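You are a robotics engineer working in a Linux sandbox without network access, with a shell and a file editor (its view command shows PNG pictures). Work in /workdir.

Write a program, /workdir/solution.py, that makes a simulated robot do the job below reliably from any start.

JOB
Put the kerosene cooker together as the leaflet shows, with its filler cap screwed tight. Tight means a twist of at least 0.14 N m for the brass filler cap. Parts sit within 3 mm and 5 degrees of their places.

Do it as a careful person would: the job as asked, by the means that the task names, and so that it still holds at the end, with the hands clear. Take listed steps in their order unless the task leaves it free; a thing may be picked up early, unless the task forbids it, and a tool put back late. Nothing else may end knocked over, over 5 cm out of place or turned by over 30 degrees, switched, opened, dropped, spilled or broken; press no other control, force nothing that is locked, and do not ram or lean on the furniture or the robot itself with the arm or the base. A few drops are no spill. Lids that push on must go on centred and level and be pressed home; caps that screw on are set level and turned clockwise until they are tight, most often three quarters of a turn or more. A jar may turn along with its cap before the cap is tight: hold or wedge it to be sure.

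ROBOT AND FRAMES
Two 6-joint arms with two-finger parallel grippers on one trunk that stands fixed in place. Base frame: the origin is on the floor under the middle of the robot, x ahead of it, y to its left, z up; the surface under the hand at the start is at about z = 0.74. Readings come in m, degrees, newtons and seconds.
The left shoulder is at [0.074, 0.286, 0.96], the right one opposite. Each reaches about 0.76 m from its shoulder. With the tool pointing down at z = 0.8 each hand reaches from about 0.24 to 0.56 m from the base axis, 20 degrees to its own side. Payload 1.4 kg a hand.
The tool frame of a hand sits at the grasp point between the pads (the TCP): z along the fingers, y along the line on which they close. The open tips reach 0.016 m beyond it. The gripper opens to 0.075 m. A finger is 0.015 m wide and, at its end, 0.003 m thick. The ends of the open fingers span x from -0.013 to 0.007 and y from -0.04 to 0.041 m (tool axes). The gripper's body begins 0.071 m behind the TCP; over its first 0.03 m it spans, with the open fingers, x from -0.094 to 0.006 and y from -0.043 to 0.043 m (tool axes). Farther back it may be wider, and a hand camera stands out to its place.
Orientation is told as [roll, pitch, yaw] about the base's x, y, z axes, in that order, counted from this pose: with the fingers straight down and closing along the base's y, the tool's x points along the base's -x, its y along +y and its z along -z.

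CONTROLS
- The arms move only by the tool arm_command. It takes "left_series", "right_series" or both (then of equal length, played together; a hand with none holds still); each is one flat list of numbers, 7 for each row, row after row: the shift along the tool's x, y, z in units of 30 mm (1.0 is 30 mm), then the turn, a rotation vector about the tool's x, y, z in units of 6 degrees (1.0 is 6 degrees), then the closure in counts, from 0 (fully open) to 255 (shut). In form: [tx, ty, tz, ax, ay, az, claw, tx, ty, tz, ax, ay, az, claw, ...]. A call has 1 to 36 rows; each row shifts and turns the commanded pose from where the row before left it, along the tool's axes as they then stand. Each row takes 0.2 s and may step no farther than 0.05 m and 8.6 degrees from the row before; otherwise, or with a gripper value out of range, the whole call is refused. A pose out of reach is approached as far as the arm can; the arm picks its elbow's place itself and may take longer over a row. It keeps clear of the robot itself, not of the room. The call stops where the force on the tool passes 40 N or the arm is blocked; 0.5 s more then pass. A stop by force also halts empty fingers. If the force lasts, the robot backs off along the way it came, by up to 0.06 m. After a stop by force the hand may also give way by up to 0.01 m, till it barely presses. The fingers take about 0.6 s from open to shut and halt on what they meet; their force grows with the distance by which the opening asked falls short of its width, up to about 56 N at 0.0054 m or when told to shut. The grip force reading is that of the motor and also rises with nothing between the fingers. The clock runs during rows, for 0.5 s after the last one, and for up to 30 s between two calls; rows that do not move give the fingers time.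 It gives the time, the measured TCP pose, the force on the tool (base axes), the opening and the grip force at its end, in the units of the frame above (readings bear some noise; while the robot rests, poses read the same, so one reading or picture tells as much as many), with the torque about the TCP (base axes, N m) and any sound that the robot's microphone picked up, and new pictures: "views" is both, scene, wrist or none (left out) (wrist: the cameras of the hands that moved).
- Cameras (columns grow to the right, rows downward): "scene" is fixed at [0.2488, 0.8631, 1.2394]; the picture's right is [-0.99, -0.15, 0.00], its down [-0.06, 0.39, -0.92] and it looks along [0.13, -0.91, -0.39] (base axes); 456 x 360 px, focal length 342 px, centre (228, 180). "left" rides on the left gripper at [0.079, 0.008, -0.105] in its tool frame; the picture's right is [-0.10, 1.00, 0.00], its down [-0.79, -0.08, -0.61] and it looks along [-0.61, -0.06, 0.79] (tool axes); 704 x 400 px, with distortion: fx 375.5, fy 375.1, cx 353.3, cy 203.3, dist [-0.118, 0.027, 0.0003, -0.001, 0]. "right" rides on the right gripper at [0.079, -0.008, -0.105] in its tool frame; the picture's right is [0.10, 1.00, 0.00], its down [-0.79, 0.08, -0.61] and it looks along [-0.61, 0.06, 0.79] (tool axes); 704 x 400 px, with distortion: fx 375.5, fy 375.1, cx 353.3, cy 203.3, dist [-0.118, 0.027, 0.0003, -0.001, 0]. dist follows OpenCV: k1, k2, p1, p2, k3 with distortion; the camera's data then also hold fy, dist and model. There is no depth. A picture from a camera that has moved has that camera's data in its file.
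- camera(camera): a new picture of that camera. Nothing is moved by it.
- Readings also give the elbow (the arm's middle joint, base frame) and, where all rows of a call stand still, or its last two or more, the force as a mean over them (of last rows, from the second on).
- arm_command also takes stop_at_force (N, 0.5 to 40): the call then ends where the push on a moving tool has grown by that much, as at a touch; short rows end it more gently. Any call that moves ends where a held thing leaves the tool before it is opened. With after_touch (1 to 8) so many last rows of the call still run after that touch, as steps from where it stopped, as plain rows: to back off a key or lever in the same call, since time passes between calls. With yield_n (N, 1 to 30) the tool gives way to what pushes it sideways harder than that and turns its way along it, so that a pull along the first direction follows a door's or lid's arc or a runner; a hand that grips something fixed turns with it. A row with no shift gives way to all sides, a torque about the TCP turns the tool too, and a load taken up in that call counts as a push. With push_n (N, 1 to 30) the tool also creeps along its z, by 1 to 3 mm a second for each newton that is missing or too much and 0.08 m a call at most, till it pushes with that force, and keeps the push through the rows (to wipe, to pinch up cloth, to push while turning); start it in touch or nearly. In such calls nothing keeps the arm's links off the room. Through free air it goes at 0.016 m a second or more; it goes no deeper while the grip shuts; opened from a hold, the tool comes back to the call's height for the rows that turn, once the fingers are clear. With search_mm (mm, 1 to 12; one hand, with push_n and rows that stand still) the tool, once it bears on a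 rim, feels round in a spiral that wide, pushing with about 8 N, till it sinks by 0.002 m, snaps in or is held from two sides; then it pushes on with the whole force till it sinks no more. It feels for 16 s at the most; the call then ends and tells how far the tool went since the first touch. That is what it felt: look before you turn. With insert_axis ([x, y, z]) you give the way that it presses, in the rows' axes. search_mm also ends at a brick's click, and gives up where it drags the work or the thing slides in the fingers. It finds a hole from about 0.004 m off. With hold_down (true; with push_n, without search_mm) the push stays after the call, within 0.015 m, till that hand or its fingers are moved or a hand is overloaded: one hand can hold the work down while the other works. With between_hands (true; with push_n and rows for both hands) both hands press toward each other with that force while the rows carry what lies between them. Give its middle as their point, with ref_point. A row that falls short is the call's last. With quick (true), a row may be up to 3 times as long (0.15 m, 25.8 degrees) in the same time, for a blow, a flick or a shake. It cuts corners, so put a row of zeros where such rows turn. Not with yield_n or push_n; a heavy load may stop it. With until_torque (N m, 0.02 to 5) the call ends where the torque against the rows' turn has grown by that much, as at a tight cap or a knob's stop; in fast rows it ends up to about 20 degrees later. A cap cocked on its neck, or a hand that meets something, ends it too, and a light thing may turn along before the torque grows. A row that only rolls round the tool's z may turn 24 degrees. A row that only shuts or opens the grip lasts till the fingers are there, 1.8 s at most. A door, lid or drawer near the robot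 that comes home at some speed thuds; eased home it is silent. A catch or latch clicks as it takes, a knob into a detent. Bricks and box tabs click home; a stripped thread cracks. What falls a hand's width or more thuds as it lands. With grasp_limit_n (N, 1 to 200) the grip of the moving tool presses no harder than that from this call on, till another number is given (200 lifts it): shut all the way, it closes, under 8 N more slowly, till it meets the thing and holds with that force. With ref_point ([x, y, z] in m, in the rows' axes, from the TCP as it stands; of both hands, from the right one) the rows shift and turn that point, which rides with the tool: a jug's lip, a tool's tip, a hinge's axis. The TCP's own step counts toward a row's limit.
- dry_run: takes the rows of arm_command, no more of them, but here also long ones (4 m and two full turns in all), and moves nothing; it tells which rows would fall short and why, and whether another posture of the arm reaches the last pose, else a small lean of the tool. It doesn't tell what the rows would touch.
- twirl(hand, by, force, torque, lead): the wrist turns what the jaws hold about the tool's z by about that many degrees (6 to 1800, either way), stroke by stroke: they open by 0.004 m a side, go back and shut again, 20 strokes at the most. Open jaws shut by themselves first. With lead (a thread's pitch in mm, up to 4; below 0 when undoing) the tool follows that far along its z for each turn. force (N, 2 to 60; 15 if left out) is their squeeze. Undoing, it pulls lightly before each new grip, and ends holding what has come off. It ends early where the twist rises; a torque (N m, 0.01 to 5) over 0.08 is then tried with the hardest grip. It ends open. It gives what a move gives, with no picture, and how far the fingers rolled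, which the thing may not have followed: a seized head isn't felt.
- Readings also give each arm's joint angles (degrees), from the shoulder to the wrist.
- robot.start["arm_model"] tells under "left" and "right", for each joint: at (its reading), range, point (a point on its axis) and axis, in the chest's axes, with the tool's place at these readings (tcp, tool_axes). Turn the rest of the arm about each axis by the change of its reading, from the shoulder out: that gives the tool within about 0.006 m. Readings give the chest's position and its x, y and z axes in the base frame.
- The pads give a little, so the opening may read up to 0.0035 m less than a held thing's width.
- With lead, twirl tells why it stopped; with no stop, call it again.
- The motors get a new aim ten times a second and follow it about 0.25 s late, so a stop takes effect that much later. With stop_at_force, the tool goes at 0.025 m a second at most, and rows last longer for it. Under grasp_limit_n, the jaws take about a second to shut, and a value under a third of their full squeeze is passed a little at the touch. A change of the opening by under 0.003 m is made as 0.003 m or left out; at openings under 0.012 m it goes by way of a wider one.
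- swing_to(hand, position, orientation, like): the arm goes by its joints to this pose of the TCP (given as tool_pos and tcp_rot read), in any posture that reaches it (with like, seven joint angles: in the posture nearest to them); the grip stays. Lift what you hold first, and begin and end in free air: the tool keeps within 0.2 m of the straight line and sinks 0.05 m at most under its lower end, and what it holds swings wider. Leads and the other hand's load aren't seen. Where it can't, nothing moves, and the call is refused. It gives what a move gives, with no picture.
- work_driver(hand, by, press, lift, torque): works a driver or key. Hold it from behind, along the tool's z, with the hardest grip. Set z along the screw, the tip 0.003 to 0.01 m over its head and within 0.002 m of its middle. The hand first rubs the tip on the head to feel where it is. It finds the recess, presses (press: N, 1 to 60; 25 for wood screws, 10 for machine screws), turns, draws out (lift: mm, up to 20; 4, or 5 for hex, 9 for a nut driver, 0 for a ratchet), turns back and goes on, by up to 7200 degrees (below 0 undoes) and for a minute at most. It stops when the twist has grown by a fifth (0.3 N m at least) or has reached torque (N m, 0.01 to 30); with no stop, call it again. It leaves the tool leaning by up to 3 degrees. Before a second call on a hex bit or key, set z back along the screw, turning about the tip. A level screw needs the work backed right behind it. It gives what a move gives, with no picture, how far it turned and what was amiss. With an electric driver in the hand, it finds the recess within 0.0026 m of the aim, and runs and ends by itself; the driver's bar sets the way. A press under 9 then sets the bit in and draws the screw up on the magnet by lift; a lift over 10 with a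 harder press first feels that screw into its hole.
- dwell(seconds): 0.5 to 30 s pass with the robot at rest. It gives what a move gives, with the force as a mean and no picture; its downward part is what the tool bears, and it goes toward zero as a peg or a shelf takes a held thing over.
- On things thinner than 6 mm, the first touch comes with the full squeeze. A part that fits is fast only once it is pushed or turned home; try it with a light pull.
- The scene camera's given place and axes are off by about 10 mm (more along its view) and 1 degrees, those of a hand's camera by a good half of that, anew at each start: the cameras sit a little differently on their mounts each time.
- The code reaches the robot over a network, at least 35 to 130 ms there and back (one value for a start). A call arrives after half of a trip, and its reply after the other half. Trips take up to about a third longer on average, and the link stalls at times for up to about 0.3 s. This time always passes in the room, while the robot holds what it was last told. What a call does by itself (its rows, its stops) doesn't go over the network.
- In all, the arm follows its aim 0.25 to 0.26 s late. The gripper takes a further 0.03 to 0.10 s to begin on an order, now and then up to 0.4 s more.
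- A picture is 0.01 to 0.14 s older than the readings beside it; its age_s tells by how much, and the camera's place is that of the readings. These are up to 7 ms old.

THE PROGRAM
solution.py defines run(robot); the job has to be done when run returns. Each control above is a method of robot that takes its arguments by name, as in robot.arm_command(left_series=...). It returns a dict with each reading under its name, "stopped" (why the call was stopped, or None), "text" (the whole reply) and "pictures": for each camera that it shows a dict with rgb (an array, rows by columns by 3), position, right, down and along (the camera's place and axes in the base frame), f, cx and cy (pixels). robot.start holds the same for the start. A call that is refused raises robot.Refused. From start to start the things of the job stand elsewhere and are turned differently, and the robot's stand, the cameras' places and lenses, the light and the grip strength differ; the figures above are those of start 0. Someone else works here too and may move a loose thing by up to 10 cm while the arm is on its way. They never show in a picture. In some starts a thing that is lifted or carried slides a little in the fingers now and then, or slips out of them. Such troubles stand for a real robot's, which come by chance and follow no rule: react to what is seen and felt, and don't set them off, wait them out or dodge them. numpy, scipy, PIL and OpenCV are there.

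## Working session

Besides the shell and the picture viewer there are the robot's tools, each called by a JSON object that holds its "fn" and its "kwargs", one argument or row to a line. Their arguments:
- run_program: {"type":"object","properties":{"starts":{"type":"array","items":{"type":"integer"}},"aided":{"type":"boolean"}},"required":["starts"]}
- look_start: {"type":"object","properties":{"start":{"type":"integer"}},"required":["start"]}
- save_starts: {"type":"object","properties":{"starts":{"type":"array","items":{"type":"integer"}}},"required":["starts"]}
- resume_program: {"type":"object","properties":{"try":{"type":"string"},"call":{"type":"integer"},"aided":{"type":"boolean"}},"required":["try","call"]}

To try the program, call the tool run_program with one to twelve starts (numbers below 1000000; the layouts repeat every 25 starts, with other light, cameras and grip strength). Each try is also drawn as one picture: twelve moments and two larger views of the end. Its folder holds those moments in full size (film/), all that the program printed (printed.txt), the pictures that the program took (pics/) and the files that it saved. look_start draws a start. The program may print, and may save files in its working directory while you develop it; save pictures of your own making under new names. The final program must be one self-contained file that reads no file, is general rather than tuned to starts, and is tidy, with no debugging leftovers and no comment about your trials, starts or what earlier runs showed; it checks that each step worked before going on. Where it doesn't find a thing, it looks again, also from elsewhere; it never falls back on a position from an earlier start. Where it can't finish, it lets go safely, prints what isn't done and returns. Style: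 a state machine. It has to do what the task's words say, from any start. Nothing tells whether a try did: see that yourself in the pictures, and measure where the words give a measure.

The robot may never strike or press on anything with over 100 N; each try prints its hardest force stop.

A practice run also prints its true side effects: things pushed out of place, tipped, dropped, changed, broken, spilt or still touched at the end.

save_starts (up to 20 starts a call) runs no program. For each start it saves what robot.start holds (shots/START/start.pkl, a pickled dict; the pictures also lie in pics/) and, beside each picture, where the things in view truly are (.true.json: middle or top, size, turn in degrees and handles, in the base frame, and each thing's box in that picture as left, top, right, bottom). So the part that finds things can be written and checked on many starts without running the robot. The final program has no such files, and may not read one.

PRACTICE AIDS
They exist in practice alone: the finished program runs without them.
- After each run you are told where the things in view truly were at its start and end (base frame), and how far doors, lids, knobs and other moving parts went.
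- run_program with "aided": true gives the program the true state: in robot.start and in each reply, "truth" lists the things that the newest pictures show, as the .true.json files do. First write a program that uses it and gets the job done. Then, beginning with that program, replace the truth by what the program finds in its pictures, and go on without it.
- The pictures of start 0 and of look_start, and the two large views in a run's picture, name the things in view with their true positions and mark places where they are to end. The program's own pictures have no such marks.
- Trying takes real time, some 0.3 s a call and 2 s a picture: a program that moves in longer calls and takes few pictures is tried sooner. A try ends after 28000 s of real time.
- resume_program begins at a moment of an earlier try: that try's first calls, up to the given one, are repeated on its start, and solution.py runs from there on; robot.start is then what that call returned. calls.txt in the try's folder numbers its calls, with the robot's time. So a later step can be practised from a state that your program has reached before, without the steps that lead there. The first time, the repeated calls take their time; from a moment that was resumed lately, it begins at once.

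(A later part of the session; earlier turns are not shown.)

```bash
cd /workdir && cat src/h_job.py | head -520
```

```text
# ---------------------------------------------------------------- the two arms together

# Poses of the left tool (place; heading, pitch, roll); the right one's are their mirror images.
HOME = ((0.27, 0.44, 1.0), (25, 15, 0))
SURVEY = [((0.36, 0.11, 1.02), (-25, 14, 0)), ((0.42, 0.2, 0.99), (-65, 22, 0)),
          ((0.33, 0.04, 0.99), (15, 16, 0)), ((0.27, 0.2, 0.99), (-12, 0, 0)),
          ((0.4, 0.3, 1.04), (4, 18, 0)), ((0.28, 0.39, 0.99), (0, 2, 0))]
RACK_HOLES = [shift(0.3455, y, 0.002) for y in (-0.105, -0.035, 0.035, 0.105)]
FOUND = {"support": 0.17, "leg": 0.12, "neck": 0.1, "board": 0.18, "drum": 0.4, "tank": 0.18}


def mirrored(side, place, angles):
    sign = 1 if side == "left" else -1
    heading, pitch, roll = np.array(angles) * DEG
    return pose(leaning(sign * heading, pitch, sign * roll), np.array(place) * (1, sign, 1))


def least_score(kind):
    return FOUND.get(kind, 0.22)


def found(kind, score):
    return score > least_score(kind)


def demand(kind, score, frame):
    if not found(kind, score):
        raise Trouble(f"the {kind} is not to be seen")
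    return frame


def bearing_of(view, point):
    ray = point - view.camera[:3, 3]
    return np.arctan2(ray[1], ray[0])


class Crew:
    """The two arms, their cameras and the estimate that they share."""

    def __init__(self, robot):
        self.world = World(robot.start)
        self.arms = {side: Arm(robot, self.world, side) for side in SIDES}
        for side in SIDES:
            self.world.fit_fingers(View(robot.start["pictures"][side], side, self.world.joints[side]))
        self.tank, self.board = self.world.add("tank"), self.world.add("board")

    def park(self, side):
        arm = self.arms[side]
        goal = solve_joints(side, mirrored(side, *HOME))
        if abs(goal - arm.joints).max() > 5 * DEG:
            arm.travel(goal)

    def snap(self, side, focus=None):
        """Takes a picture and updates the estimate, trying hardest for one thing."""
        view = self.arms[side].photo()
        self.world.observe(view)
        if focus:
            self.world.follow(view, focus)
        for thing, score in view.scores.items():
            thing.missed = 0 if score >= SEEN else thing.missed + (score < 0.45 * SEEN)
        return view

    def look(self, side, marks, focus=None, **wishes):
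        """Takes a picture of some points from a good place."""
        arm = self.arms[side]
        if arm.width > 2 * MM and not self.world.held(side):
            arm.claw = 255
        arm.travel(viewpoint(self.world, side, marks, **wishes))
        arm.rest()
        return self.snap(side, focus)

    def tour(self, stray):
        """Pictures of the whole table, from places that stray so far from the usual ones."""
        views = []
        for side in SIDES:
            self.arms[side].claw = 255
            self.park(side)
        for side, arm in self.arms.items():
            for place, angles in SURVEY:
                aim = mirrored(side, place, angles + self.world.chance.uniform(-stray, stray, 3) * (1, 0.4, 0))
                arm.travel(solve_joints(side, aim))
                arm.rest()
                views.append(self.snap(side))
            self.park(side)
        return views

    def find_tank_and_board(self, views):
        """The tank's drum first shows how the arms err; then the rest can be told by its edges."""
        world, tank = self.world, self.tank
        tank.shape = SHAPES["drum"]
        try:
            world.put(tank, demand("drum", *Search(world, views).find_drum()), spread(20, 20, 0.3, 0.2, 0.2, 0))
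            world.recall(views)
            for view in views:
                view.camera = world.camera(view.side, view.joints)
            search = Search(world, views)
            frame = demand("neck", *search.find_neck(world.frame_of(tank)))
        finally:
            tank.shape = SHAPES["tank"]
            world.lose(tank)
        world.put(self.board, demand("board", *search.find_board()), spread(6, 6, 0.2, 0.05, 0.05, 1))
        world.put(tank, frame, ON_LEVEL)
        world.recall(views)

    def spot(self, search, thing, around):
        """The likeliest place of a lost thing in the views of a search: score, pose and parent."""
        if not search.views:
            return 0, np.eye(4), None
        if thing is self.tank:
            score, frame = search.find("drum", around=around)
            return score, search.find_neck(frame)[1], None
        options = [(*search.find(thing.kind, HOLDS[thing.kind].tilts, around), None)]
        for parent, seat in thing.homes:
            if parent.base is not None:
                frame = self.world.frame_of(parent) @ seat
                options.append((1.25 * search.rate(thing.kind, frame[None], 2)[0], frame, parent))
        return max(options, key=lambda option: option[0])

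    def nearest_free(self, point):
        """The empty hand to look at a point with; the other one makes way."""
        free = [side for side in SIDES if not self.world.held(side)]
        side = min(free, key=lambda side: length(point - SHOULDER[side]))
        if other_side(side) in free:
            self.park(other_side(side))
        return side

    def tell_ends(self, cap):
        """Finds out which way round a loose cap lies: its shut end is an even disc, its bore is not."""
        disc = grid((-0.01, -0.01), (0.0101, 0.0101), MM)
        disc, spent = disc[length(disc) < 0.0098], []
        for _ in range(3):
            frame = self.world.frame_of(cap)
            side = self.nearest_free(frame[:3, 3])
            liked = UP + unit((SHOULDER[side] - frame[:3, 3]) * (1, 1, 0)) / 3
            end = np.sign(frame[:3, 2] @ liked)
            face = np.c_[disc, np.full(len(disc), cap.shape.height * (end > 0))]
            view = self.look(side, carry(frame, face[::12]), cap, distance=0.16, spent=spent, ignore=[cap],
                             facing=end * frame[:3, 2] + 0.5 * liked)
            frame, spent = self.world.frame_of(cap), spent + [view.camera[:3, 3]]
            uneven = view.unevenness(carry(inverse(view.camera) @ frame, face))
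            slant = angle_between(end * frame[:3, 2], view.camera[:3, 3] - frame[:3, 3])
            if uneven is not None and view.scores.get(cap, 0) >= SEEN and slant < 65 * DEG:
                if (uneven > 0.27) == (end > 0):
                    self.world.put(cap, cap.shape.flipped(frame), IN_SEAT)
                    self.snap(side, cap)
                return
        self.world.lose(cap)
        raise Trouble("the cap's ends are not to be told apart")

    def seek(self, thing, views=()):
        """Looks for a thing from one place after another, till a close look and another agree on it."""
        world, views, aimed = self.world, list(views), []
        world.lose(thing)
        kind = "drum" if thing is self.tank else thing.kind
        for looks in range(16):
            search = Search(world, views)
            score, frame, parent = self.spot(search, thing, thing.last_place if looks < 5 else None)
            middle = carry(frame, thing.shape.middle)
            earlier = [view for place, view in aimed if length(middle - place) < 0.025]
            if earlier and found(thing.kind, score) and search.witnesses(kind, frame, least_score(thing.kind)) > 1:
                search.place(thing, frame, parent)
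                world.recall(views[-2:])
                if kind == "cap" and parent is None:
                    self.tell_ends(thing)
                return
            likely = found(thing.kind, 1.6 * score) and len(earlier) < 2
            if likely:
                marks, last = thing.shape.marks(frame), earlier or views[-1:]
                wishes = {"distance": 0.17 + thing.shape.reach, "across": [bearing_of(last[0], middle)],
                          "spent": [last[0].camera[:3, 3]]}
            else:
                marks, wishes = search.unseen(thing.last_place), {"distance": 0.32, "elevation": 55 * DEG}
            views.append(self.look(self.nearest_free(marks.mean(0)), marks, **wishes))
            aimed += [(middle, views[-1])] if likely else []
        raise Trouble(f"the {thing.kind} is not to be found")


# ---------------------------------------------------------------- the job

IN_HAND, SLID = spread(0.7, 0.7, 0.7, 0.8, 0.8, 0.8), spread(2, 2, 2, 2, 2, 2)
CAP_TRAVEL = 4.5 * MM
BINDING, TIGHT = 0.1, 0.23
TURN_SQUEEZE, TIGHT_SQUEEZE = 28, 44
TRIES = 8


class Step:
    """One part and its seat on the tank (mm)."""

    def __init__(self, thing, x, y, z):
        self.thing, self.hold, self.seat = thing, HOLDS[thing.kind], shift(x * MM, y * MM, z * MM)
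        self.done, self.troubles = False, 0


class Job(Crew):
    """The state machine. Each state is a method that gives the next one."""

    def __init__(self, robot):
        super().__init__(robot)
        self.refused = robot.Refused
        leaflet = ([("cap", *NECK, 65), ("burner", 0, 0, 55), ("inner sleeve", 0, 0, 99),
                    ("outer sleeve", 0, 0, 99), ("jacket", 0, 0, 99)]
                   + [("leg", x, y, 57) for x, y, _ in SOCKETS] + [("support", 0, 0, 190)])
        self.steps = [Step(self.world.add(kind), *seat) for kind, *seat in leaflet]
        self.legs = [step for step in self.steps if step.thing.kind == "leg"]
        for step in self.steps:
            step.thing.homes = [(self.tank, step.seat)]
        self.steps[0].thing.homes.append((self.tank, shift(z=-CAP_TRAVEL) @ self.steps[0].seat))
        for leg in self.legs:
            leg.thing.homes = ([(self.tank, other.seat) for other in self.legs]
                               + [(self.board, hole) for hole in RACK_HOLES])
        self.step, self.arm, self.trouble = self.steps[0], self.arms["left"], None
        self.grasp = self.way = self.aside = self.strokes = None
        self.misses, self.spent, self.squeeze = 0, [], TIGHT_SQUEEZE

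    def run(self):
        state = self.survey
        while state:
            try:
                state = state()
            except (Trouble, self.refused) as trouble:
                self.trouble = str(trouble)
                self.step.troubles += 1
                state = self.recover if self.step.troubles < TRIES else self.finish

    # What the states have in common.

    @property
    def part(self):
        return self.step.thing

    @property
    def helper(self):
        return other_side(self.arm.side)

    @property
    def middle(self):
        return carry(self.world.frame_of(self.part), self.part.shape.middle)

    def seat(self, step):
        """Where a part is to go. The support goes where the tops of the legs are."""
        seat = self.world.frame_of(self.tank) @ step.seat
        if step.thing.kind == "support" and all(leg.done for leg in self.legs):
            tops = [carry(inverse(seat) @ self.world.frame_of(leg.thing), (0, 0, 0.145)) @ (1, 1j, 0)
                    for leg in self.legs]
            eyes = [leg.seat[:3, 3] @ (1, 1j, 0) for leg in self.legs]
            seat = seat @ shift(np.mean(tops).real, np.mean(tops).imag) @ spin(np.angle(np.vdot(eyes, tops)))
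        return seat

    def offset(self, step):
        """How a part is off its seat: aside at its foot, upward, and in angle."""
        frame = inverse(self.seat(step)) @ self.world.frame_of(step.thing)
        yaw = 0 if step.thing.shape.round else (np.arctan2(frame[1, 0], frame[0, 0]) + np.pi / 4) % (np.pi / 2) - np.pi / 4
        return length(frame[:2, 3]), frame[2, 3], max(tilt_of(frame), abs(yaw))

    def seated(self, step, within=2 * MM, angle=4 * DEG):
        aside, high, askew = self.offset(step)
        return aside < within and high < within and askew < angle

    def over_seat(self, height):
        """The tool's pose that holds the part at a height over its seat."""
        return shift(z=height) @ self.seat(self.step) @ self.way @ inverse(self.part.base)

    def at_part(self, gap=None):
        """The tool's pose to grasp the loose part, or a gap short of the fingers reaching it."""
        frame = self.world.frame_of(self.part)
        outward, depth = way_in(self.part, frame, frame @ self.grasp)
        return pose(at=outward * (0 if gap is None else depth + gap)) @ frame @ self.grasp

    def measure(self, sigma):
        """Pictures the part with both cameras; tells in how many it shows."""
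        self.world.doubt(self.part, sigma)
        own = self.snap(self.arm.side, self.part).scores.get(self.part, 0) >= SEEN
        return int(own) + (self.snap(self.helper, None if own else self.part).scores.get(self.part, 0) >= SEEN)

    def watch(self, marks, swept=()):
        """Has the helper look at the part and the tank from a new place, across the other's line of sight."""
        ray = self.world.camera(self.arm.side)[:3, 2]
        for wanted in (CLEAR, 0.5 * (CLEAR + SEEN), SEEN):
            focus = self.part if wanted < CLEAR and self.part.kind != "cap" else None
            view = self.look(self.helper, marks, focus, distance=0.2, elevation=30 * DEG,
                             across=[np.arctan2(ray[1], ray[0])], spent=self.spent[-2:], ignore=[self.part],
                             swept=swept)
            self.spent.append(view.camera[:3, 3])
            anchors = [score for thing, score in view.scores.items()
                       if thing is not self.part and self.tank in (thing, thing.parent)]
            if view.scores.get(self.part, 0) >= wanted and max(anchors, default=0) >= SEEN:
                return True
        return False

    def watch_seat(self):
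        """Has the helper look at the held part, and most of all at where its foot goes."""
        shape, low = self.part.shape, self.over_seat(self.step.hold.lead) @ self.part.base
        foot = shape.balls[shape.balls[:, 2] < 0.008, :3]
        foot = foot[np.linspace(0, len(foot) - 1, 10).astype(int)]
        self.watch(np.vstack([shape.marks(self.world.frame_of(self.part), 10), shape.marks(low, 16),
                              carry(low, foot), carry(shift(z=-0.01) @ low, foot)]))
        if self.tank.missed >= 3:
            raise Trouble("the tank is not where it was")

    def let_go(self, parent):
        """Opens the fingers round the part, which rests on something, and backs off."""
        frame, arm = self.world.frame_of(self.part), self.arm
        outward, depth = way_in(self.part, frame, arm.tool)
        self.world.put(self.part, frame, SLID, parent)
        arm.way_out = outward * (depth + 0.015)
        arm.set_width(self.step.hold.opening)
        arm.back_off()

    def set_down(self, place):
        """Takes the held part to a free place on the board and leaves it there."""
        arm, part = self.arm, self.part
        arm.travel(arm.solve(shift(z=0.03) @ place @ inverse(part.base)))
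        self.world.doubt(part, SLID)
        self.snap(arm.side, part)
        arm.settle(shift(z=0.008) @ place @ inverse(part.base), 1.5 * MM)
        arm.creep(shift(z=-MM) @ place @ inverse(part.base))
        arm.bear(-self.step.hold.weight, self.middle)
        self.let_go(None)
        self.world.lose(part)

    # The states.

    def survey(self):
        """Finds the tank, the board and every part."""
        world = self.world
        views = self.tour(min(8 * self.step.troubles, 16))
        self.find_tank_and_board(views)
        search = Search(world, views)
        for leg, hole in zip(self.legs, world.frame_of(self.board) @ np.array(RACK_HOLES)):
            if found("leg", search.rate("leg", hole[None], 2)[0]):
                search.place(leg.thing, hole, self.board)
        unsure = []
        for thing in sorted(world.things, key=lambda thing: -thing.shape.radius):
            if thing.base is None:
                score, frame = search.find(thing.kind)
                if found(thing.kind, score) and thing.kind != "leg":
                    search.place(thing, frame)
                if thing.base is None or thing.kind == "cap" or tilt_of(frame) > 2 * DEG:
                    unsure.append(thing)
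        for thing in unsure:
            self.seek(thing, views)
        return self.next_step

    def next_step(self):
        """Takes up the first step that is not done, once all loose things' places are known."""
        for thing in self.world.things:
            if thing.base is None or thing.missed >= 4 and thing.parent is None and thing is not self.board:
                self.seek(thing)
        self.step = next((step for step in self.steps if not step.done), self.step)
        if self.step.done:
            return self.inspect
        for leg in self.legs if self.step in self.legs else ():
            if not leg.done and length(self.seat(leg)[:2, 3] - self.world.frame_of(self.part)[:2, 3]) < 0.01:
                leg.seat, self.step.seat = self.step.seat, leg.seat
        self.spent = []
        if self.part.parent is self.tank and self.seated(self.step):
            return self.take_cap if self.part.kind == "cap" else self.check
        return self.approach

    def choose_leg(self):
        """Gives this step the loose leg and the free socket that go best together, far sockets first."""
        steps, options = [leg for leg in self.legs if not leg.done], []
        for leg, socket in itertools.product(steps, steps):
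            plan = plan_seating(self.world, leg.thing, self.world.frame_of(leg.thing), self.seat(socket))
            options += [(plan[0] - 15 * self.seat(socket)[0, 3], leg, socket)] if plan else []
        _, leg, socket = min(options, key=lambda option: option[0], default=(0, self.step, self.step))
        leg.thing, self.step.thing = self.step.thing, leg.thing
        socket.seat, self.step.seat = self.step.seat, socket.seat

    def approach(self):
        """Chooses a grasp and brings the open fingers over the part, making sure it is still there."""
        if self.step in self.legs:
            self.choose_leg()
        world, part, seat = self.world, self.part, self.seat(self.step)
        frame = world.frame_of(part)
        _, side, turned, grasp, *aside = plan_seating(world, part, frame, seat) or plan_detour(world, part, seat)
        if turned[:3, 2] @ frame[:3, 2] < 0:
            frame = part.shape.flipped(frame)
            world.put(part, frame, IN_SEAT)
        self.arm, self.grasp = self.arms[side], inverse(frame) @ turned @ grasp
        self.aside = aside[0] @ inverse(turned) @ frame if aside else None
        self.reach_part()
        return self.pick

    def reach_part(self):
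        """Brings the open fingers round the part. If it doesn't show on the way, looks for it first."""
        arm, world, part, opening = self.arm, self.world, self.part, self.step.hold.opening
        self.park(self.helper)
        world.doubt(part, spread(1, 1, 0.2, 0.2, 0.2, 1))
        for looked in (False, True):
            arm.claw = claw_for(opening)
            goals = world.joints_for(arm.side, np.array([self.at_part(gap) for gap in (0.06, 0.045, 0.03, 0.015)]))
            arm.travel(goals[np.minimum(Room(world, arm.side, opening).clearance(goals), 0.015).argmax()])
            arm.rest()
            view = self.snap(arm.side, part)
            if looked or view.scores.get(part, 0) >= SEEN:
                break
            view = self.look(arm.side, part.shape.marks(world.frame_of(part)), part,
                             distance=0.15 + part.shape.reach, spent=[view.camera[:3, 3]])
            self.still_there(view, SEEN)
        arm.settle(self.at_part(0.008), 2 * MM)
        self.still_there(self.snap(arm.side, part), 0.45 * SEEN)
        arm.settle(self.at_part(0.004), 1.2 * MM)
        arm.way_out = (self.at_part(0.015) - self.at_part())[:3, 3]
        arm.creep(self.at_part(), 0.012)

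    def still_there(self, view, least):
        if view.scores.get(self.part, SEEN / 2) < least:
            self.world.lose(self.part)
            raise Trouble(f"the {self.part.kind} is not where it was")

    def pick(self):
        """Shuts the fingers and lifts the part."""
        arm, world, part, hold = self.arm, self.world, self.part, self.step.hold
        self.snap(arm.side)
        frame = world.frame_of(part)
        arm.grip()
        if not max(hold.thick - 4 * MM, 0.4 * hold.thick) < arm.width < hold.thick + 3 * MM:
            world.lose(part)
            arm.set_width(hold.opening)
            raise Trouble(f"the fingers did not close on the {part.kind} as they should")
        world.put(part, frame, spread(2, 2, 2, 1, 1, 1), arm.side)
        arm.way_out = 0.03 * UP
        arm.bear(hold.weight, self.middle)
        arm.back_off()
        self.snap(arm.side, part)
        return self.carry_over if self.aside is None else self.put_aside

    def put_aside(self):
        """Sets the part down on the board, to take it anew."""
        arm, part, place, self.aside = self.arm, self.part, self.aside, None
        if place is None:
            places = list(free_places(self.world, part, arm.side, inverse(part.base)))
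            if not places:
                raise Trouble(f"no place to set the {part.kind} down")
            place = min(places, key=lambda pair: pair[0])[1]
        self.park(self.helper)
        self.set_down(place)
        return self.next_step

    def carry_over(self):
        """Brings the part over its seat."""
        arm, world, part, hold = self.arm, self.world, self.part, self.step.hold
        room = Room(world, arm.side, hold.opening, skip=[part], alone=True)
        cost, frame = best_seating(room, part, self.seat(self.step), inverse(part.base), slack=1)
        if not np.isfinite(cost):
            return self.put_aside
        self.way, self.misses = inverse(self.seat(self.step)) @ frame, 0
        self.park(self.helper)
        gaps = (0.008, 0.015, 0.03)
        goals = world.joints_for(arm.side, np.array([self.over_seat(hold.clear + gap) for gap in gaps]))
        arm.travel(goals[max(np.sum(in_reach(arm.side, goals, 2 * DEG)) - 1, 0)])
        arm.rest()
        world.doubt(part, SLID)
        self.snap(arm.side, part)
        arm.settle(self.over_seat(hold.clear + 0.008), 2 * MM)
        self.watch_seat()
        return self.align

    def align(self):
        """Centres the part just over its seat, as both cameras see it."""
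        arm, hold = self.arm, self.step.hold
        if self.offset(self.step)[1] > hold.lead + 0.02:
            arm.settle(self.over_seat(hold.clear + 0.004), 1.5 * MM)
            arm.way_out = hold.clear * UP
            arm.creep(self.over_seat(hold.lead + 0.006), 0.02)
            arm.resync()
        for rounds in range(6):
            arm.settle(self.over_seat(hold.lead + 0.004))
            seen = self.measure(IN_HAND)
            aside, high, askew = self.offset(self.step)
            if seen == 2 and aside < (1 + 0.15 * rounds) * MM and askew < 1.5 * DEG:
                break
            if rounds in (1, 3) and (seen < 2 or rounds == 3):
                self.watch_seat()
        if not seen:
            raise Trouble(f"the {self.part.kind} does not show over its seat")
        return self.lower

    def lower(self):
        """Lets the part down; if it does not go home, lifts it to try again."""
        arm, hold = self.arm, self.step.hold
        arm.way_out = (hold.clear + 0.01) * UP
        arm.creep(self.over_seat(0))
        for force in (2, 5):
            arm.press(hold.weight + force, self.middle)
            if self.measure(IN_HAND) and self.seated(self.step, 1.7 * MM):
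                return self.release
        self.misses += 1
        if self.misses > 3:
            raise Trouble(f"the {self.part.kind} does not go home")
        arm.creep(self.over_seat(hold.lead + 0.005), 0.012)
        arm.resync()
        self.measure(SLID)
        if self.misses > 1:
            self.watch_seat()
        return self.align

    def release(self):
        self.arm.bear(-self.step.hold.weight, self.middle)
        self.let_go(self.tank)
        return self.check

    def check(self):
        """Makes sure that the part has stayed in its seat."""
        part = self.part
        if not self.measure(IN_HAND) and not self.watch(part.shape.marks(self.world.frame_of(part))):
            self.world.lose(part)
            raise Trouble(f"the {part.kind} did not stay in its seat")
        if not self.seated(self.step, 2.5 * MM):
            raise Trouble(f"the {part.kind} sits askew")
        self.step.done = part.kind != "cap"
        return self.next_step

    def turning(self, start, end):
        """The tool's poses round the cap, from one angle of a stroke to another."""
        grasp, first, _ = self.strokes
        angles = first - np.linspace(start, end, int(abs(end - start) / (7 * DEG)) + 2)
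        return shift(z=self.offset(self.step)[1]) @ self.seat(self.step) @ spin(angles) @ grasp
```

```bash
cd /workdir && sed -n 520,640p src/h_job.py; cat src/e_arm.py
```

```text
        return shift(z=self.offset(self.step)[1]) @ self.seat(self.step) @ spin(angles) @ grasp

    def stroke(self, squeeze, stops, limit):
        """Turns the cap from stop to stop, or till the twist passes a limit, and goes back open."""
        arm, twists = self.arm, []
        arm.grip(squeeze)
        if abs(arm.width - self.step.hold.thick) > 4 * MM:
            arm.set_width(self.step.hold.opening)
            raise Trouble("the fingers did not close on the cap as they should")
        try:
            for start, end in itertools.pairwise(stops):
                arm.sweep(self.turning(start, end), 2)
                twists.append(arm.reply[arm.side + "_moment"][2])
                if twists[-1] > limit:
                    break
            arm.sweep(self.turning(end, end))
        finally:
            arm.set_width(self.step.hold.opening)
        self.world.doubt(self.part, spread(0.2, 0.2, 0.7, 0.2, 0.2, 0))
        if max(twists) > BINDING:
            self.world.doubt(self.tank, spread(2, 2, 0, 0, 0, 3))
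        self.snap(self.helper, self.tank)
        arm.sweep(self.turning(end, 0))
        self.misses += 1
        if self.misses > 24:
            raise Trouble("the cap does not get tight")
        return twists

    def take_cap(self):
        """Brings the open fingers round the cap on the neck, with the helper watching."""
        world, cap = self.world, self.part
        side, *self.strokes = plan_strokes(world, cap, self.seat(self.step))
        self.arm, self.grasp = self.arms[side], inverse(world.frame_of(cap)) @ self.turning(0, 0)[0]
        self.reach_part()
        self.watch(cap.shape.marks(world.frame_of(cap)), self.arm.solve(self.turning(0, self.strokes[2])[::-3]))
        self.misses = 0
        return self.screw

    def screw(self):
        """Runs the cap down its thread, a stroke at a time, till the twist rises."""
        twists = self.stroke(TURN_SQUEEZE, np.linspace(0, self.strokes[2], 4), BINDING)
        return self.tighten if twists[-1] > BINDING else self.screw

    def tighten(self):
        """Turns on in small steps with a harder grip, till the twist holds and the cap is seen to be down."""
        twist = np.mean(sorted(self.stroke(self.squeeze, np.arange(9) * 3 * DEG, np.inf))[-3:])
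        if twist < BINDING:
            return self.screw
        if twist < TIGHT:
            self.squeeze += 6
            return self.tighten
        self.arm.back_off()
        self.measure(IN_SEAT)
        if self.offset(self.step)[1] > -CAP_TRAVEL / 3 or not self.seated(self.step):
            raise Trouble("the cap binds before it is down")
        self.step.done = True
        return self.next_step

    def inspect(self):
        """Looks at the finished cooker from both sides."""
        marks = np.vstack([step.thing.shape.marks(self.world.frame_of(step.thing), 5) for step in self.steps])
        for step in self.steps:
            self.world.doubt(step.thing, IN_HAND)
        for side in SIDES:
            self.park(other_side(side))
            self.look(side, marks, distance=0.3, elevation=35 * DEG, ignore=self.world.things)
        for step in self.steps:
            step.done = self.seated(step, 3 * MM, 5 * DEG)
        self.trouble = "not all parts sit in their places"
        return self.finish

    def recover(self):
        """Gets the hands into the open after trouble, and goes on from what is known."""
        for arm in self.arms.values():
            arm.resync()
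            arm.back_off()
        if self.board.base is None:
            return self.survey
        if self.tank.missed >= 3 or self.tank.base is None:
            self.seek(self.tank)
        if self.world.held(self.arm.side):
            self.aside = None
            return self.put_aside if self.step.troubles == TRIES - 3 else self.carry_over
        if self.step.troubles > 1 and self.step.troubles % 2:
            self.world.lose(self.part)
        return self.next_step

    def finish(self):
        """Sets down what is held, takes the hands clear and tells what is not done."""
        chores = [arm.back_off for arm in self.arms.values()]
        if self.world.held(self.arm.side):
            self.aside = None
            chores.append(self.put_aside)
        for chore in chores + [functools.partial(self.park, side) for side in (self.arm.side, self.helper)]:
            try:
                chore()
            except (Trouble, self.refused) as trouble:
                print(f"While clearing up: {trouble}.")
        left = [step.thing.kind for step in self.steps if not step.done]
        print(f"Not done: {', '.join(left)}; {self.trouble}." if left else "The cooker is assembled, its cap tight.")


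def run(robot):
    Job(robot).run()
# ---------------------------------------------------------------- room to move, and moving

STICKING = np.array([0.3, 0.85, -0.8, 0.55, 0.55, 0.45]) * DEG
FADING = np.array([-1.5, -1.5, 1.25, 1.25, -1, -1, 0.8, 0.8, -0.6, -0.6, 0.35, 0.35, 0])
STIFFNESS = np.array([80, 80, 80, 10, 10, 10.0])
JOINT_COST = np.array([0.4, 0.35, 0.3, 0.2, 0.2, 0.12])


def other_side(side):
    return SIDES[side == "left"]


def claw_for(width):
    return int(np.clip(255 * (1 - width / OPEN), 0, 255))


def in_reach(side, joints, margin=0.0):
    """Whether joints keep within their ranges, with the camera clear of the shoulder."""
    camera = carry(chain(side, joints)[0], CAMERA_AT)
    return (((joints > JOINT_LOW + margin) & (joints < JOINT_HIGH - margin)).all(-1)
            & (length((camera - SHOULDER[side])[..., :2]) > 0.125) & (camera[..., 0] > 0.12))


def arm_balls(world, side, joints):
    """Coarse balls round an arm and its hand."""
    fingers = np.array([(0, 0, 0, 0.02), (-0.02, 0, -0.04, 0.045)]) + (0, 0, 0, world.width[side] / 2)
    hand = np.vstack([HAND_BALLS, fingers])
    return np.vstack([link_balls(chain(side, joints)[1]),
                      np.c_[carry(world.tool(side, joints), hand[:, :3]), hand[:, 3]]])


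class Room:
    """Measures how far one arm, with what it holds, stays from everything else."""

    def __init__(self, world, side, width=None, load=None, skip=(), alone=False):
        self.world, self.side = world, side
        self.balls = hand_balls(world.width[side] if width is None else width)
        self.floor, held = world.floor(), world.held(side)
        loads = [(thing.shape, thing.base) for thing in held if thing not in skip]
        for shape, frame in loads + ([load] if load else []):
            self.balls = np.vstack([self.balls, np.c_[carry(frame, shape.balls[:, :3]), shape.balls[:, 3]]])
        self.things = [(thing.shape, inverse(world.frame_of(thing))) for thing in world.known()
                       if thing not in held and thing not in skip]
        other = other_side(side)
        self.other = arm_balls(world, other, world.joints[other])
        if alone:
            self.other = np.array([[*SHOULDER[other], 0.06]])
        boards = [world.frame_of(thing) for thing in world.known() if thing.kind == "board"]
        self.back = boards[0][:2, 3] + (0.2, -0.1) if boards else np.array([0.6, -0.2])

    def from_things(self, points, radius):
        gap = points[..., 2] - self.floor - radius
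        for shape, back in self.things:
            local = carry(back, points)
            near = length(local - shape.middle) < shape.reach + radius + 0.04
            if near.any():
                gap[near] = np.minimum(gap[near], shape.distance(local[near]) - radius[near])
        return gap

    def clearance(self, joints):
        """The least gap at each of a stack of joint readings; negative out of reach."""
        reached = in_reach(self.side, joints)
        gaps = np.full(len(joints), -1.0)
        if not reached.any():
            return gaps
        joints = joints[reached]
        links = link_balls(chain(self.side, joints)[1])
        hand = carry(self.world.tool(self.side, joints), self.balls[:, :3])
        points = np.concatenate([hand, links[..., :3]], 1)
        radius = np.broadcast_to(np.r_[self.balls[:, 3], links[0, :, 3]], points.shape[:2])
        x, y, z = np.moveaxis(points, -1, 0)
        behind = np.maximum(self.back[0] + 0.45 * (z - TABLE_TOP) - x, self.back[1] - y) - radius
        trunk = np.maximum(x - 0.16, z - 0.9) - radius
        gap = np.minimum(self.from_things(points, radius), np.minimum(behind + 0.02, trunk)).min(1)
        apart = length(points[:, ::3, None] - self.other[:, :3]) - self.other[:, 3] - radius[:, ::3, None]
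        gaps[reached] = np.minimum(gap, apart.min((1, 2)) - 0.015)
        return gaps

    def route(self, goal, margin=0.02):
        """Joint readings to pass through on a clear way to a goal, with less margin if need be."""
        for part in (1, 1, 0.7, 0.5, 0.3):
            way = self._route(goal, part * margin)
            if way is not None:
                return way
        raise Trouble(f"no clear way for the {self.side} arm")

    def _route(self, goal, margin):
        world, side = self.world, self.side
        ends = np.array([world.joints[side], goal])
        tools = world.tool(side, ends)
        allowed = np.minimum(self.clearance(ends) - 3 * MM, margin)
        nodes = [ends]
        for tool in tools:
            out = unit((tool[:3, 3] - SHOULDER[side]) * (1, 1, 0))
            raised = [pose(turn(np.cross(out, UP), pitch) @ tool[:3, :3], tool[:3, 3] + up * UP - back * out)
                      for up in (0.03, 0.07, 0.12, 0.18) for back, pitch in
                      ((0, 0), (0.06, 0), (0.13, 0), (0, 15 * DEG), (0.06, 30 * DEG))]
            strayed = pose(at=world.chance.uniform((-0.06, -0.06, 0.02), (0.06, 0.06, 0.2), (12, 3))) @ tool
            nodes.append(world.joints_for(side, np.vstack([raised, strayed])))
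        mixes = ends[0] + world.chance.random((80, 1)) * (ends[1] - ends[0])
        nodes.append(mixes + world.chance.normal((0, -0.25, 0, -0.2, 0, 0), 0.3, mixes.shape))
        nodes = np.vstack(nodes)

        def clear(joints):
            away = length(world.tool(side, joints)[:, None, :3, 3] - tools[:, :3, 3])
            away = np.maximum(away, 0.1 * abs(joints[:, None] - ends).max(-1))
            return self.clearance(joints) >= np.minimum((allowed + 0.25 * away).min(1), margin)

        nodes = nodes[clear(nodes) | (np.arange(len(nodes)) < 2)]
        cost = length((nodes[:, None] - nodes) * JOINT_COST) + 0.02
        checked = set()
        while True:
            before = dijkstra(cost, indices=1, return_predecessors=True)[1]
            if before[0] < 0:
                return None
            way = [0]
            while way[-1] != 1:
                way.append(before[way[-1]])
            for a, b in zip(way, way[1:]):
                if (a, b) not in checked:
                    checked.add((a, b))
                    if not clear(np.linspace(nodes[a], nodes[b], int(cost[a, b] / 0.012) + 2)[1:-1]).all():
                        cost[a, b] = cost[b, a] = np.inf
                        break
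            else:
                return nodes[way[1:]]


class Arm:
    """Drives one arm to true poses, against the sticking of its joints."""

    def __init__(self, robot, world, side):
        self.robot, self.world, self.side = robot, world, side
        self.claw, self.reply, self.way_out = 0, robot.start, None
        self.resync()

    @property
    def joints(self):
        return self.world.joints[self.side]

    @property
    def tool(self):
        return self.world.tool(self.side)

    @property
    def width(self):
        return self.world.width[self.side]

    def resync(self):
        self.aim = self.joints.copy()

    def note(self, reply):
        self.reply = reply
        self.world.note(reply)
        for thing in self.world.held(self.side):
            if self.width < 0.4 * HOLDS[thing.kind].thick:
                self.world.lose(thing)
                self.resync()
                raise Trouble(f"the {thing.kind} slipped out of the fingers")

    def play(self, path, **options):
        """Sends the arm through joint angles, one row each. False if it was held up."""
        path = np.vstack([self.aim, path])
        tools = chain(self.side, path)[0]
        rows = []
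        for step in inverse(tools[:-1]) @ tools[1:]:
            twist = twist_of(step)
            count = int(max(length(twist[:3]) / 0.048, length(twist[3:]) / (8.4 * DEG))) + 1
            for k in range(count):
                along = twist[:3] @ rotation(twist[3:] * k / count)
                rows.append([*along / count / 0.03, *twist[3:] / count / (6 * DEG), self.claw])
        for first in range(0, len(rows), 36):
            series = [float(value) for row in rows[first:first + 36] for value in row]
            self.note(self.robot.arm_command(**{self.side + "_series": series}, **options))
            if self.reply["stopped"]:
                self.resync()
                return False
        self.aim = path[-1]
        return True

    def glide(self, goal, pace=1.0):
        """Rows for an eased move in joint space."""
        far = length((goal - self.aim) * JOINT_COST)
        count = int(max(far / 0.03, abs(goal - self.aim).max() / (6 * DEG)) / pace) + 2
        along = np.arange(1, count + 1)[:, None] / count
        return self.aim + (along - 0.1 * np.sin(2 * np.pi * along)) * (goal - self.aim)

    def travel(self, goal, margin=0.02):
        """Goes to joint readings by a clear way."""
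        laden = self.world.held(self.side)
        for _ in range(3):
            for node in Room(self.world, self.side).route(goal, margin):
                if not self.play(self.glide(node, 0.7 if laden else 1)) or self.behind() > 4 * DEG:
                    self.resync()
                    break
            else:
                return
            margin += 0.01
        raise Trouble(f"the {self.side} arm is held up")

    def behind(self):
        return abs(self.aim - self.joints).max()

    def solve(self, tool):
        joints = self.world.joints_for(self.side, tool)
        if np.isnan(joints).any():
            raise Trouble(f"out of the {self.side} arm's reach")
        return joints

    def settle(self, tool, within=0.8 * MM, point=(0, 0, 0)):
        """Brings the tool to a pose in free air. A fading tremble frees the joints."""
        for _ in range(3):
            goal = self.solve(tool)
            self.play(np.vstack([self.glide(goal, 0.5), goal + FADING[:, None] * STICKING]))
            self.resync()
            if length(carry(self.tool, point) - carry(tool, point)) < within:
                break

    def effort(self, force, point):
        """How far the joints are to be told past their place to exert a force at a point."""
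        return jacobian(self.side, self.aim).T @ np.r_[force, np.cross(point, force)] / STIFFNESS

    def bear(self, weight, point):
        """Takes up a weight that acts at a point, or with a negative one gives it off."""
        aim = self.aim
        self.play(aim + self.effort(weight * UP, point) + FADING[8:, None] * STICKING)
        self.aim = aim

    def creep(self, tool, speed=0.008):
        """Moves straight to a pose, trembling so that the joints keep up."""
        start = self.world.tool(self.side, self.aim)
        step = twist_of(inverse(start) @ tool)
        count = int(max(length(step[:3]), 0.1 * length(step[3:])) / (0.2 * speed)) + 1
        along = np.minimum(np.arange(1, count + 5) / count, 1)
        path = self.solve(np.array([start @ nudge(part * step) for part in along]))
        tremble = np.where(np.arange(len(path)) % 4 < 2, 0.95, -0.95)
        return self.play(np.vstack([path + tremble[:, None] * STICKING,
                                    path[-1] + FADING[6:, None] * STICKING]))

    def press(self, force, point):
        """Presses down at a point for a moment, trembling, and lets the joints go slack again."""
        goal = self.aim + self.effort(-force * UP, point)
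        self.play(goal + np.r_[1, 1, -1, -1, FADING[2:]][:, None] * STICKING)
        self.play(self.joints + FADING[8:, None] * STICKING)

    def sweep(self, tools, push=0.0):
        """Follows poses briskly while pushing down, and comes to rest free of the joints' friction."""
        path = self.solve(tools)
        lead = 0.8 * abs(STICKING) * np.tanh(np.gradient(path, axis=0) / (0.05 * DEG))
        path = path + self.effort(-push * UP, tools[-1][:3, 3])
        if not self.play(np.vstack([path + lead, path[-1] + FADING[4:, None] * STICKING])):
            raise Trouble(f"the {self.side} hand is held up")

    def back_off(self):
        """Leaves a tight place by the way it came."""
        way, self.way_out = self.way_out, None
        if way is not None:
            self.creep(pose(at=way) @ self.tool, 0.025)
            self.resync()

    def set_width(self, width):
        self.claw = claw_for(width)
        self.rest()

    def grip(self, force=200):
        self.claw = 255
        self.play(np.tile(self.aim, (5, 1)), grasp_limit_n=force)

    def rest(self):
        self.play(self.aim[None])

    def photo(self):
        picture = self.robot.camera(camera=self.side)["pictures"][self.side]
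        joints = solve_joints(self.side, camera_pose(picture) @ inverse(self.world.mount[self.side]))
        if not np.isnan(joints).any():
            self.world.move(self.side, joints)
        view = View(picture, self.side, self.joints.copy())
        self.world.cover_robot(view)
        return view
```

```bash
cd /workdir && cat tools/fake.py tools/hook.py tools/seg.sh tools/tr.sh; ls runs tools shots
```

```text
"""kinematic stand-in for the robot, to catch plain bugs before a real try"""
import sys,pickle,json,time;sys.path.insert(0,'/workdir')
import numpy as np, solution as S
from scipy.spatial.transform import Rotation
class Fake:
    class Refused(Exception): pass
    def __init__(s,st):
        s.start=pickle.load(open(f'/workdir/shots/{st}/start.pkl','rb'));T={}
        for c in['scene','left','right']:
            for t in json.load(open(f'/workdir/shots/{st}/pics/000_{c}.true.json'))['things']: T[t['name'],tuple(t['centre'])]=t
        import glob
        for d in glob.glob(f'/workdir/runs/01[45]_start{st}'):
            T={}
            for p in pickle.load(open(d+'/log.pkl','rb'))['pics']:
                for t in p['truth']: T[t['name'],tuple(np.round(t['centre'],2))]=t
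        s.T0=list(T.values());s.T={k:S.read_pose(s.start,k) for k in S.SIDES};s.w={k:.075 for k in S.SIDES};s.t=0;s.job=None;s.sw=0
        s.M={k:S.inverse(s.T[k])@S.camera_pose(s.start['pictures'][k]) for k in S.SIDES}
    def reply(s):
        r=dict(s.start,clock=round(s.t,1),text='',stopped=None)
        for k in S.SIDES: r[k+'_tool_pos']=s.T[k][:3,3];r[k+'_tcp_rot']=Rotation.from_matrix(s.T[k][:3,:3]@S.DOWN).as_euler('xyz',degrees=True);r[k+'_width']=s.w[k];r[k+'_moment']=[0,0,.25*(s.sw>3)]
        return r
    def arm_command(s,**k):
        c=s.job
        if k.get('grasp_limit_n',200)<100:
            s.sw+=1
            if s.sw==3: c.part.base=S.shift(z=-.004)@c.part.base
        for side in S.SIDES:
            for r in np.reshape(k.get(side+'_series',[]),(-1,7)):
                assert np.linalg.norm(r[:3])*.03<=.05 and np.linalg.norm(r[3:6])*6<=8.6
                s.T[side]=s.T[side]@S.nudge(np.r_[r[:3]*.03,r[3:6]*6*S.DEG]);s.w[side]=max(.075*(1-r[6]/255),c.step.hold.thick*(side==c.arm.side));s.t+=.2
        s.t+=.5;return s.reply()
    def camera(s,camera):
        C=s.T[camera]@s.M[camera];p=dict(s.start['pictures'][camera],position=C[:3,3],right=C[:3,0],down=C[:3,1],along=C[:3,2]);p['rgb']=p['rgb'][:]*0+100
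        return dict(pictures={camera:p})
def seeded(c):
    w=c.world;left=list(w.things);srch=S.Search(w,[])
    for t in sorted(R.T0,key=lambda t:('board' not in t['name'],t['centre'][0])):
        k=S.kind_of(t['name'])
        if k:
            th=next(x for x in left if x.kind==k);left.remove(th);F=S.tframe(t)[1]
            if t['tilt']==180: F=th.shape.flipped(F)
            elif t['tilt']:
                R_=S.spin(S.ANY_WAY)@S.pose(S.turn((1,0,0),t['tilt']*S.DEG))@S.spin(t['yaw']*S.DEG)@S.pose(at=-th.shape.middle);C=S.pose(at=t['centre'])@R_;L=S.Relief(w).lower(th.shape,C);F=L[L[:,2,3].argmin()]
            w.put(th,F,S.ON_LEVEL)
    for th in left: print('missing',th.kind);w.put(th,S.shift(.4,-.3,.752),S.ON_LEVEL)


    for side in S.SIDES: c.park(side)
    return c.next_step
def observe(w,view,things=None): view.camera=w.camera(view.side);view.scores={t:1 for t in w.known()}
_lose=S.World.lose
def lose(w,t):
    if t.base is not None: t.F=w.frame_of(t)
    _lose(w,t)
def seek(c,t,views=()):
    F=t.F;ax=S.UP if S.tilt_of(F)<.8 else S.unit(F[:3,2]*(1,1,0));c.world.put(t,S.Relief(c.world).lower(t.shape,S.pose(S.swing(F[:3,2],ax)@F[:3,:3],F[:3,3])),S.ON_LEVEL);print('  set at',F[:3,3]*1e3,S.tilt_of(F)/S.DEG)
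def experiment(c): R.job=c;c.run()
_pick=S.Job.pick
def pick(c):
    out.append(f'{c.part.kind[:3]}:{c.arm.side[0]}{np.arctan2(np.hypot(*c.grasp[:2,2]),-c.grasp[2,2])/S.DEG:.0f}');return _pick(c)
if __name__=='__main__':
    S.World.observe=observe;S.Arm.effort=lambda *a:0;S.World.fit_fingers=lambda *a:1;S.Job.survey=seeded;S.Job.seek=seek;S.World.lose=lose;S.experiment=experiment;S.Job.pick=pick
    S.pickle=type('p',(),dict(dump=lambda *a:0))
    for st in sys.argv[1:]: t=time.time();R=Fake(int(st));out=[];S.NOTES.clear();S.PICS.clear();print('==',st);S.run(R);print(*out,'cpu %.0f'%(time.time()-t))


# ======== development harness
import pickle, time as _time, traceback
np.set_printoptions(precision=1,suppress=True,linewidth=200)
_print=print;_F=[]
def dprint(*a,**k):
    if not _F: _F.append(open('dev.txt','w'))
    _print(*a,file=_F[0],flush=True)
PICS=[];TRUTH={};_U=spread(1,1,1,1,1,1);NOTES=[]
def kind_of(name):
    for k in('inner sleeve','outer sleeve','tank','burner','jacket','leg','support','cap','board'):
        if k in name: return k
def tframe(t):
    k=kind_of(t['name']);return k,pose(turn(UP,t['yaw']*DEG),[*t['centre'][:2],.752 if k=='board' else t['foot_top_z'][0]])
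class Spy:
    def __init__(s,r): s.r=r;s.start=r.start;s.n=0;s.truth=r.start.get('truth');s.last=r.start;s.pic=None;s.Refused=r.Refused
    def __getattr__(s,name):
        def call(**k):
            r=getattr(s.r,name)(**k);s.n+=1
            if name=='camera': s.truth=r.get('truth');s.pic=r['pictures'][k['camera']]
            elif 'clock' in r:
                s.last=r
                if r.get('stopped'): dprint('  STOP',s.n,r['stopped']);NOTES.append('STOP%d'%s.n)
                snd=[l for l in r['text'].split('\n') if 'sound' in l.lower() or 'heard' in l.lower()]
                if snd: dprint('  SOUND',s.n,snd);NOTES.append('SND%d'%s.n)
            return r
        return call
def terr(c,thing):
    """estimate less truth, both relative to the tank"""
    w=c.world;T=[t for t in SPY.truth or [] if kind_of(t['name'])==thing.kind]
    for t in SPY.truth or []:
        if kind_of(t['name'])=='tank': TRUTH['tank']=tframe(t)[1]
    if not T or c.tank.base is None or 'tank' not in TRUTH: return ''
    if thing.base is None: return f"{thing.kind} lost: "+str([(t['centre'],t['tilt']) for t in T])
    F=inverse(w.frame_of(c.tank))@w.frame_of(thing);m=carry(F,(0,0,thing.shape.height/2))
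    t=min(T,key=lambda t:length(carry(inverse(TRUTH['tank']),t['centre'])-m));tm=carry(inverse(TRUTH['tank']),t['centre'])
    return f"| true {tm*1e3} tilt {t['tilt']} yaw {t['yaw']} err {(m-tm)*1e3} est tilt {angle_between(F[:3,2],UP)/DEG:.1f}"
def dump(w): return (w.state.copy(),w.cover.astype(np.float32),[(t.kind,t.base,t.parent if not isinstance(t.parent,Thing) else w.things.index(t.parent)) for t in w.things])
_snap=Crew.snap
def snap(c,side,focus=None):
    w=c.world;pre=dump(w)
    view=_snap(c,side,focus);pic=dict(SPY.pic);pic['rgb']=cv2.imencode('.png',pic['rgb'])[1]
    PICS.append(dict(side=side,pic=pic,truth=SPY.truth,joints=dict(w.joints),width=dict(w.width),pre=pre,call=SPY.n,cam=w.camera(side),frames=[(t.kind,w.frame_of(t)) for t in w.known()],focus=focus and w.things.index(focus),scores={w.things.index(t):s for t,s in view.scores.items()}))
    o=''
    if c.part.base is not None and c.tank.base is not None and length(np.array(c.offset(c.step)[:2]))<.12: a,h,k=c.offset(c.step);o=f'off {a*1e3:.1f} {h*1e3:.1f} {k/DEG:.1f}'
    dprint(f'  p{len(PICS)-1} c{SPY.n} {side[0]} w{w.width[side]*1e3:.1f}',' '.join('%s%.0f'%(t.kind[:3].upper() if t is c.part else t.kind[:1],100*s) for t,s in view.scores.items()),o,terr(c,c.part))
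    return view
Crew.snap=snap
def _wrap(name):
    f=getattr(Job,name)
    def g(c,*a,**k):
        dprint(f'{name} [{c.part.kind}] c{SPY.n} t{SPY.last["clock"]:.0f} cpu{_time.process_time():.0f} {c.arm.side} q{c.arm.joints/DEG}',*[x.kind for x in a if isinstance(x,Thing)])
        try: return f(c,*a,**k)
        except Trouble as e:
            if not getattr(e,'told',0): e.told=1;dprint('  TROUBLE',e);NOTES.append(f'c{SPY.n}:{str(e)[4:28]}')
            raise
    setattr(Job,name,g)
for _n in 'survey seek approach pick put_aside carry_over align lower release check take_cap inspect recover finish'.split(): _wrap(_n)
_ps=plan_strokes
def plan_strokes(*a):
    r=_ps(*a);dprint('  strokes',r[0],'pitch %.0f first %.0f span %.0f'%(np.arccos(-r[1][2,2])/DEG,r[2]/DEG,r[3]/DEG));return r
_sweep=Arm.sweep
def sweep(a,tools,push=0.):
    _sweep(a,tools,push)
_un=View.unevenness
def un(v,p):
    r=_un(v,p);dprint('   uneven',r);return r
View.unevenness=un
_behind=Arm.behind
def behind(a):
    r=_behind(a)
    if r>4*DEG: dprint('  BEHIND',SPY.n,a.side,'aim',a.aim/DEG,'at',a.joints/DEG,'tcp',a.tool[:3,3]*1e3,'F',a.reply[a.side+'_contact_force'],a.reply['text'][:200].replace(chr(10),' '));NOTES.append('BH%d'%SPY.n)
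    return r
Arm.behind=behind
_stroke=Job.stroke
def stroke(c,sq,*a):
    r=_stroke(c,sq,*a);dprint(f'   stroke c{SPY.n} sq{sq}',r);return r
Job.stroke=stroke
def run(robot):
    global SPY
    SPY=Spy(robot);c=Job(SPY)
    try: globals().get('experiment',Job.run)(c)
    except Exception: dprint(traceback.format_exc());_print(traceback.format_exc()[-400:])
    finally:
        _print(f'c{SPY.n} p{len(PICS)} t{SPY.last["clock"]:.0f} cpu{_time.process_time():.0f}',NOTES)
        pickle.dump(dict(start=dict(robot.start),pics=PICS),open('log.pkl','wb'))
#!/bin/bash
# seg.sh run from_call to_call
awk -v a=$2 -v b=$3 '{if (match($0,/ c[0-9]+ /)) n=substr($0,RSTART+2,RLENGTH-3)+0} n>=a && n<=b' /workdir/runs/$1/dev.txt | sed 's/ cpu[0-9]*//; s/ est tilt/ et/; s/  */ /g' | cut -c1-${4:-170}
#!/bin/bash
# tr.sh run [before] : context of each trouble
f=/workdir/runs/$1/dev.txt
grep -B${2:-6} -A${3:-0} "TROUBLE\|Traceback" $f | sed 's/ cpu[0-9]*//; s/ q\[.*\]//; s/ est tilt/ et/; s/  */ /g' | cut -c1-${4:-170}
runs:
002_start1
003_start0
004_start0
005_start0
005_start5
005_start7
006_start0
007_start0
008_start0
009_start0
010_start0
011_start0
012_start0
013_start0
014_start1
014_start10
014_start2
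014_start3
014_start4
014_start5
014_start6
014_start7
014_start8
014_start9
015_start11
015_start13
015_start15
015_start17
015_start18
015_start19
016_start0
016_start5
016_start7
017_start7
018_start0
018_start1
018_start11
018_start18
018_start2
018_start3
018_start4
018_start7

shots:
0
1
10
11
12
13
14
15
16
17
18
19
2
3
4
5
6
7
8
9

tools:
base.py
c1.py
c2.py
c3.py
dev.txt
dv.py
e1.py
ed.py
f1.py
f2.py
f3.py
fake.py
hook.py
hook0.py
kin0.py
log.pkl
mont.py
off.py
r1.py
r2.py
r3.py
r4.py
r5.py
r6.py
refit.py
seg.sh
sfm.py
shapes.py
t1.py
t2.py
t3.py
t4.py
t5.py
t6.py
t7.py
t8.py
tr.sh
vis.py
x0.py
x1.py
x2.py
x3.py
x4.py
```

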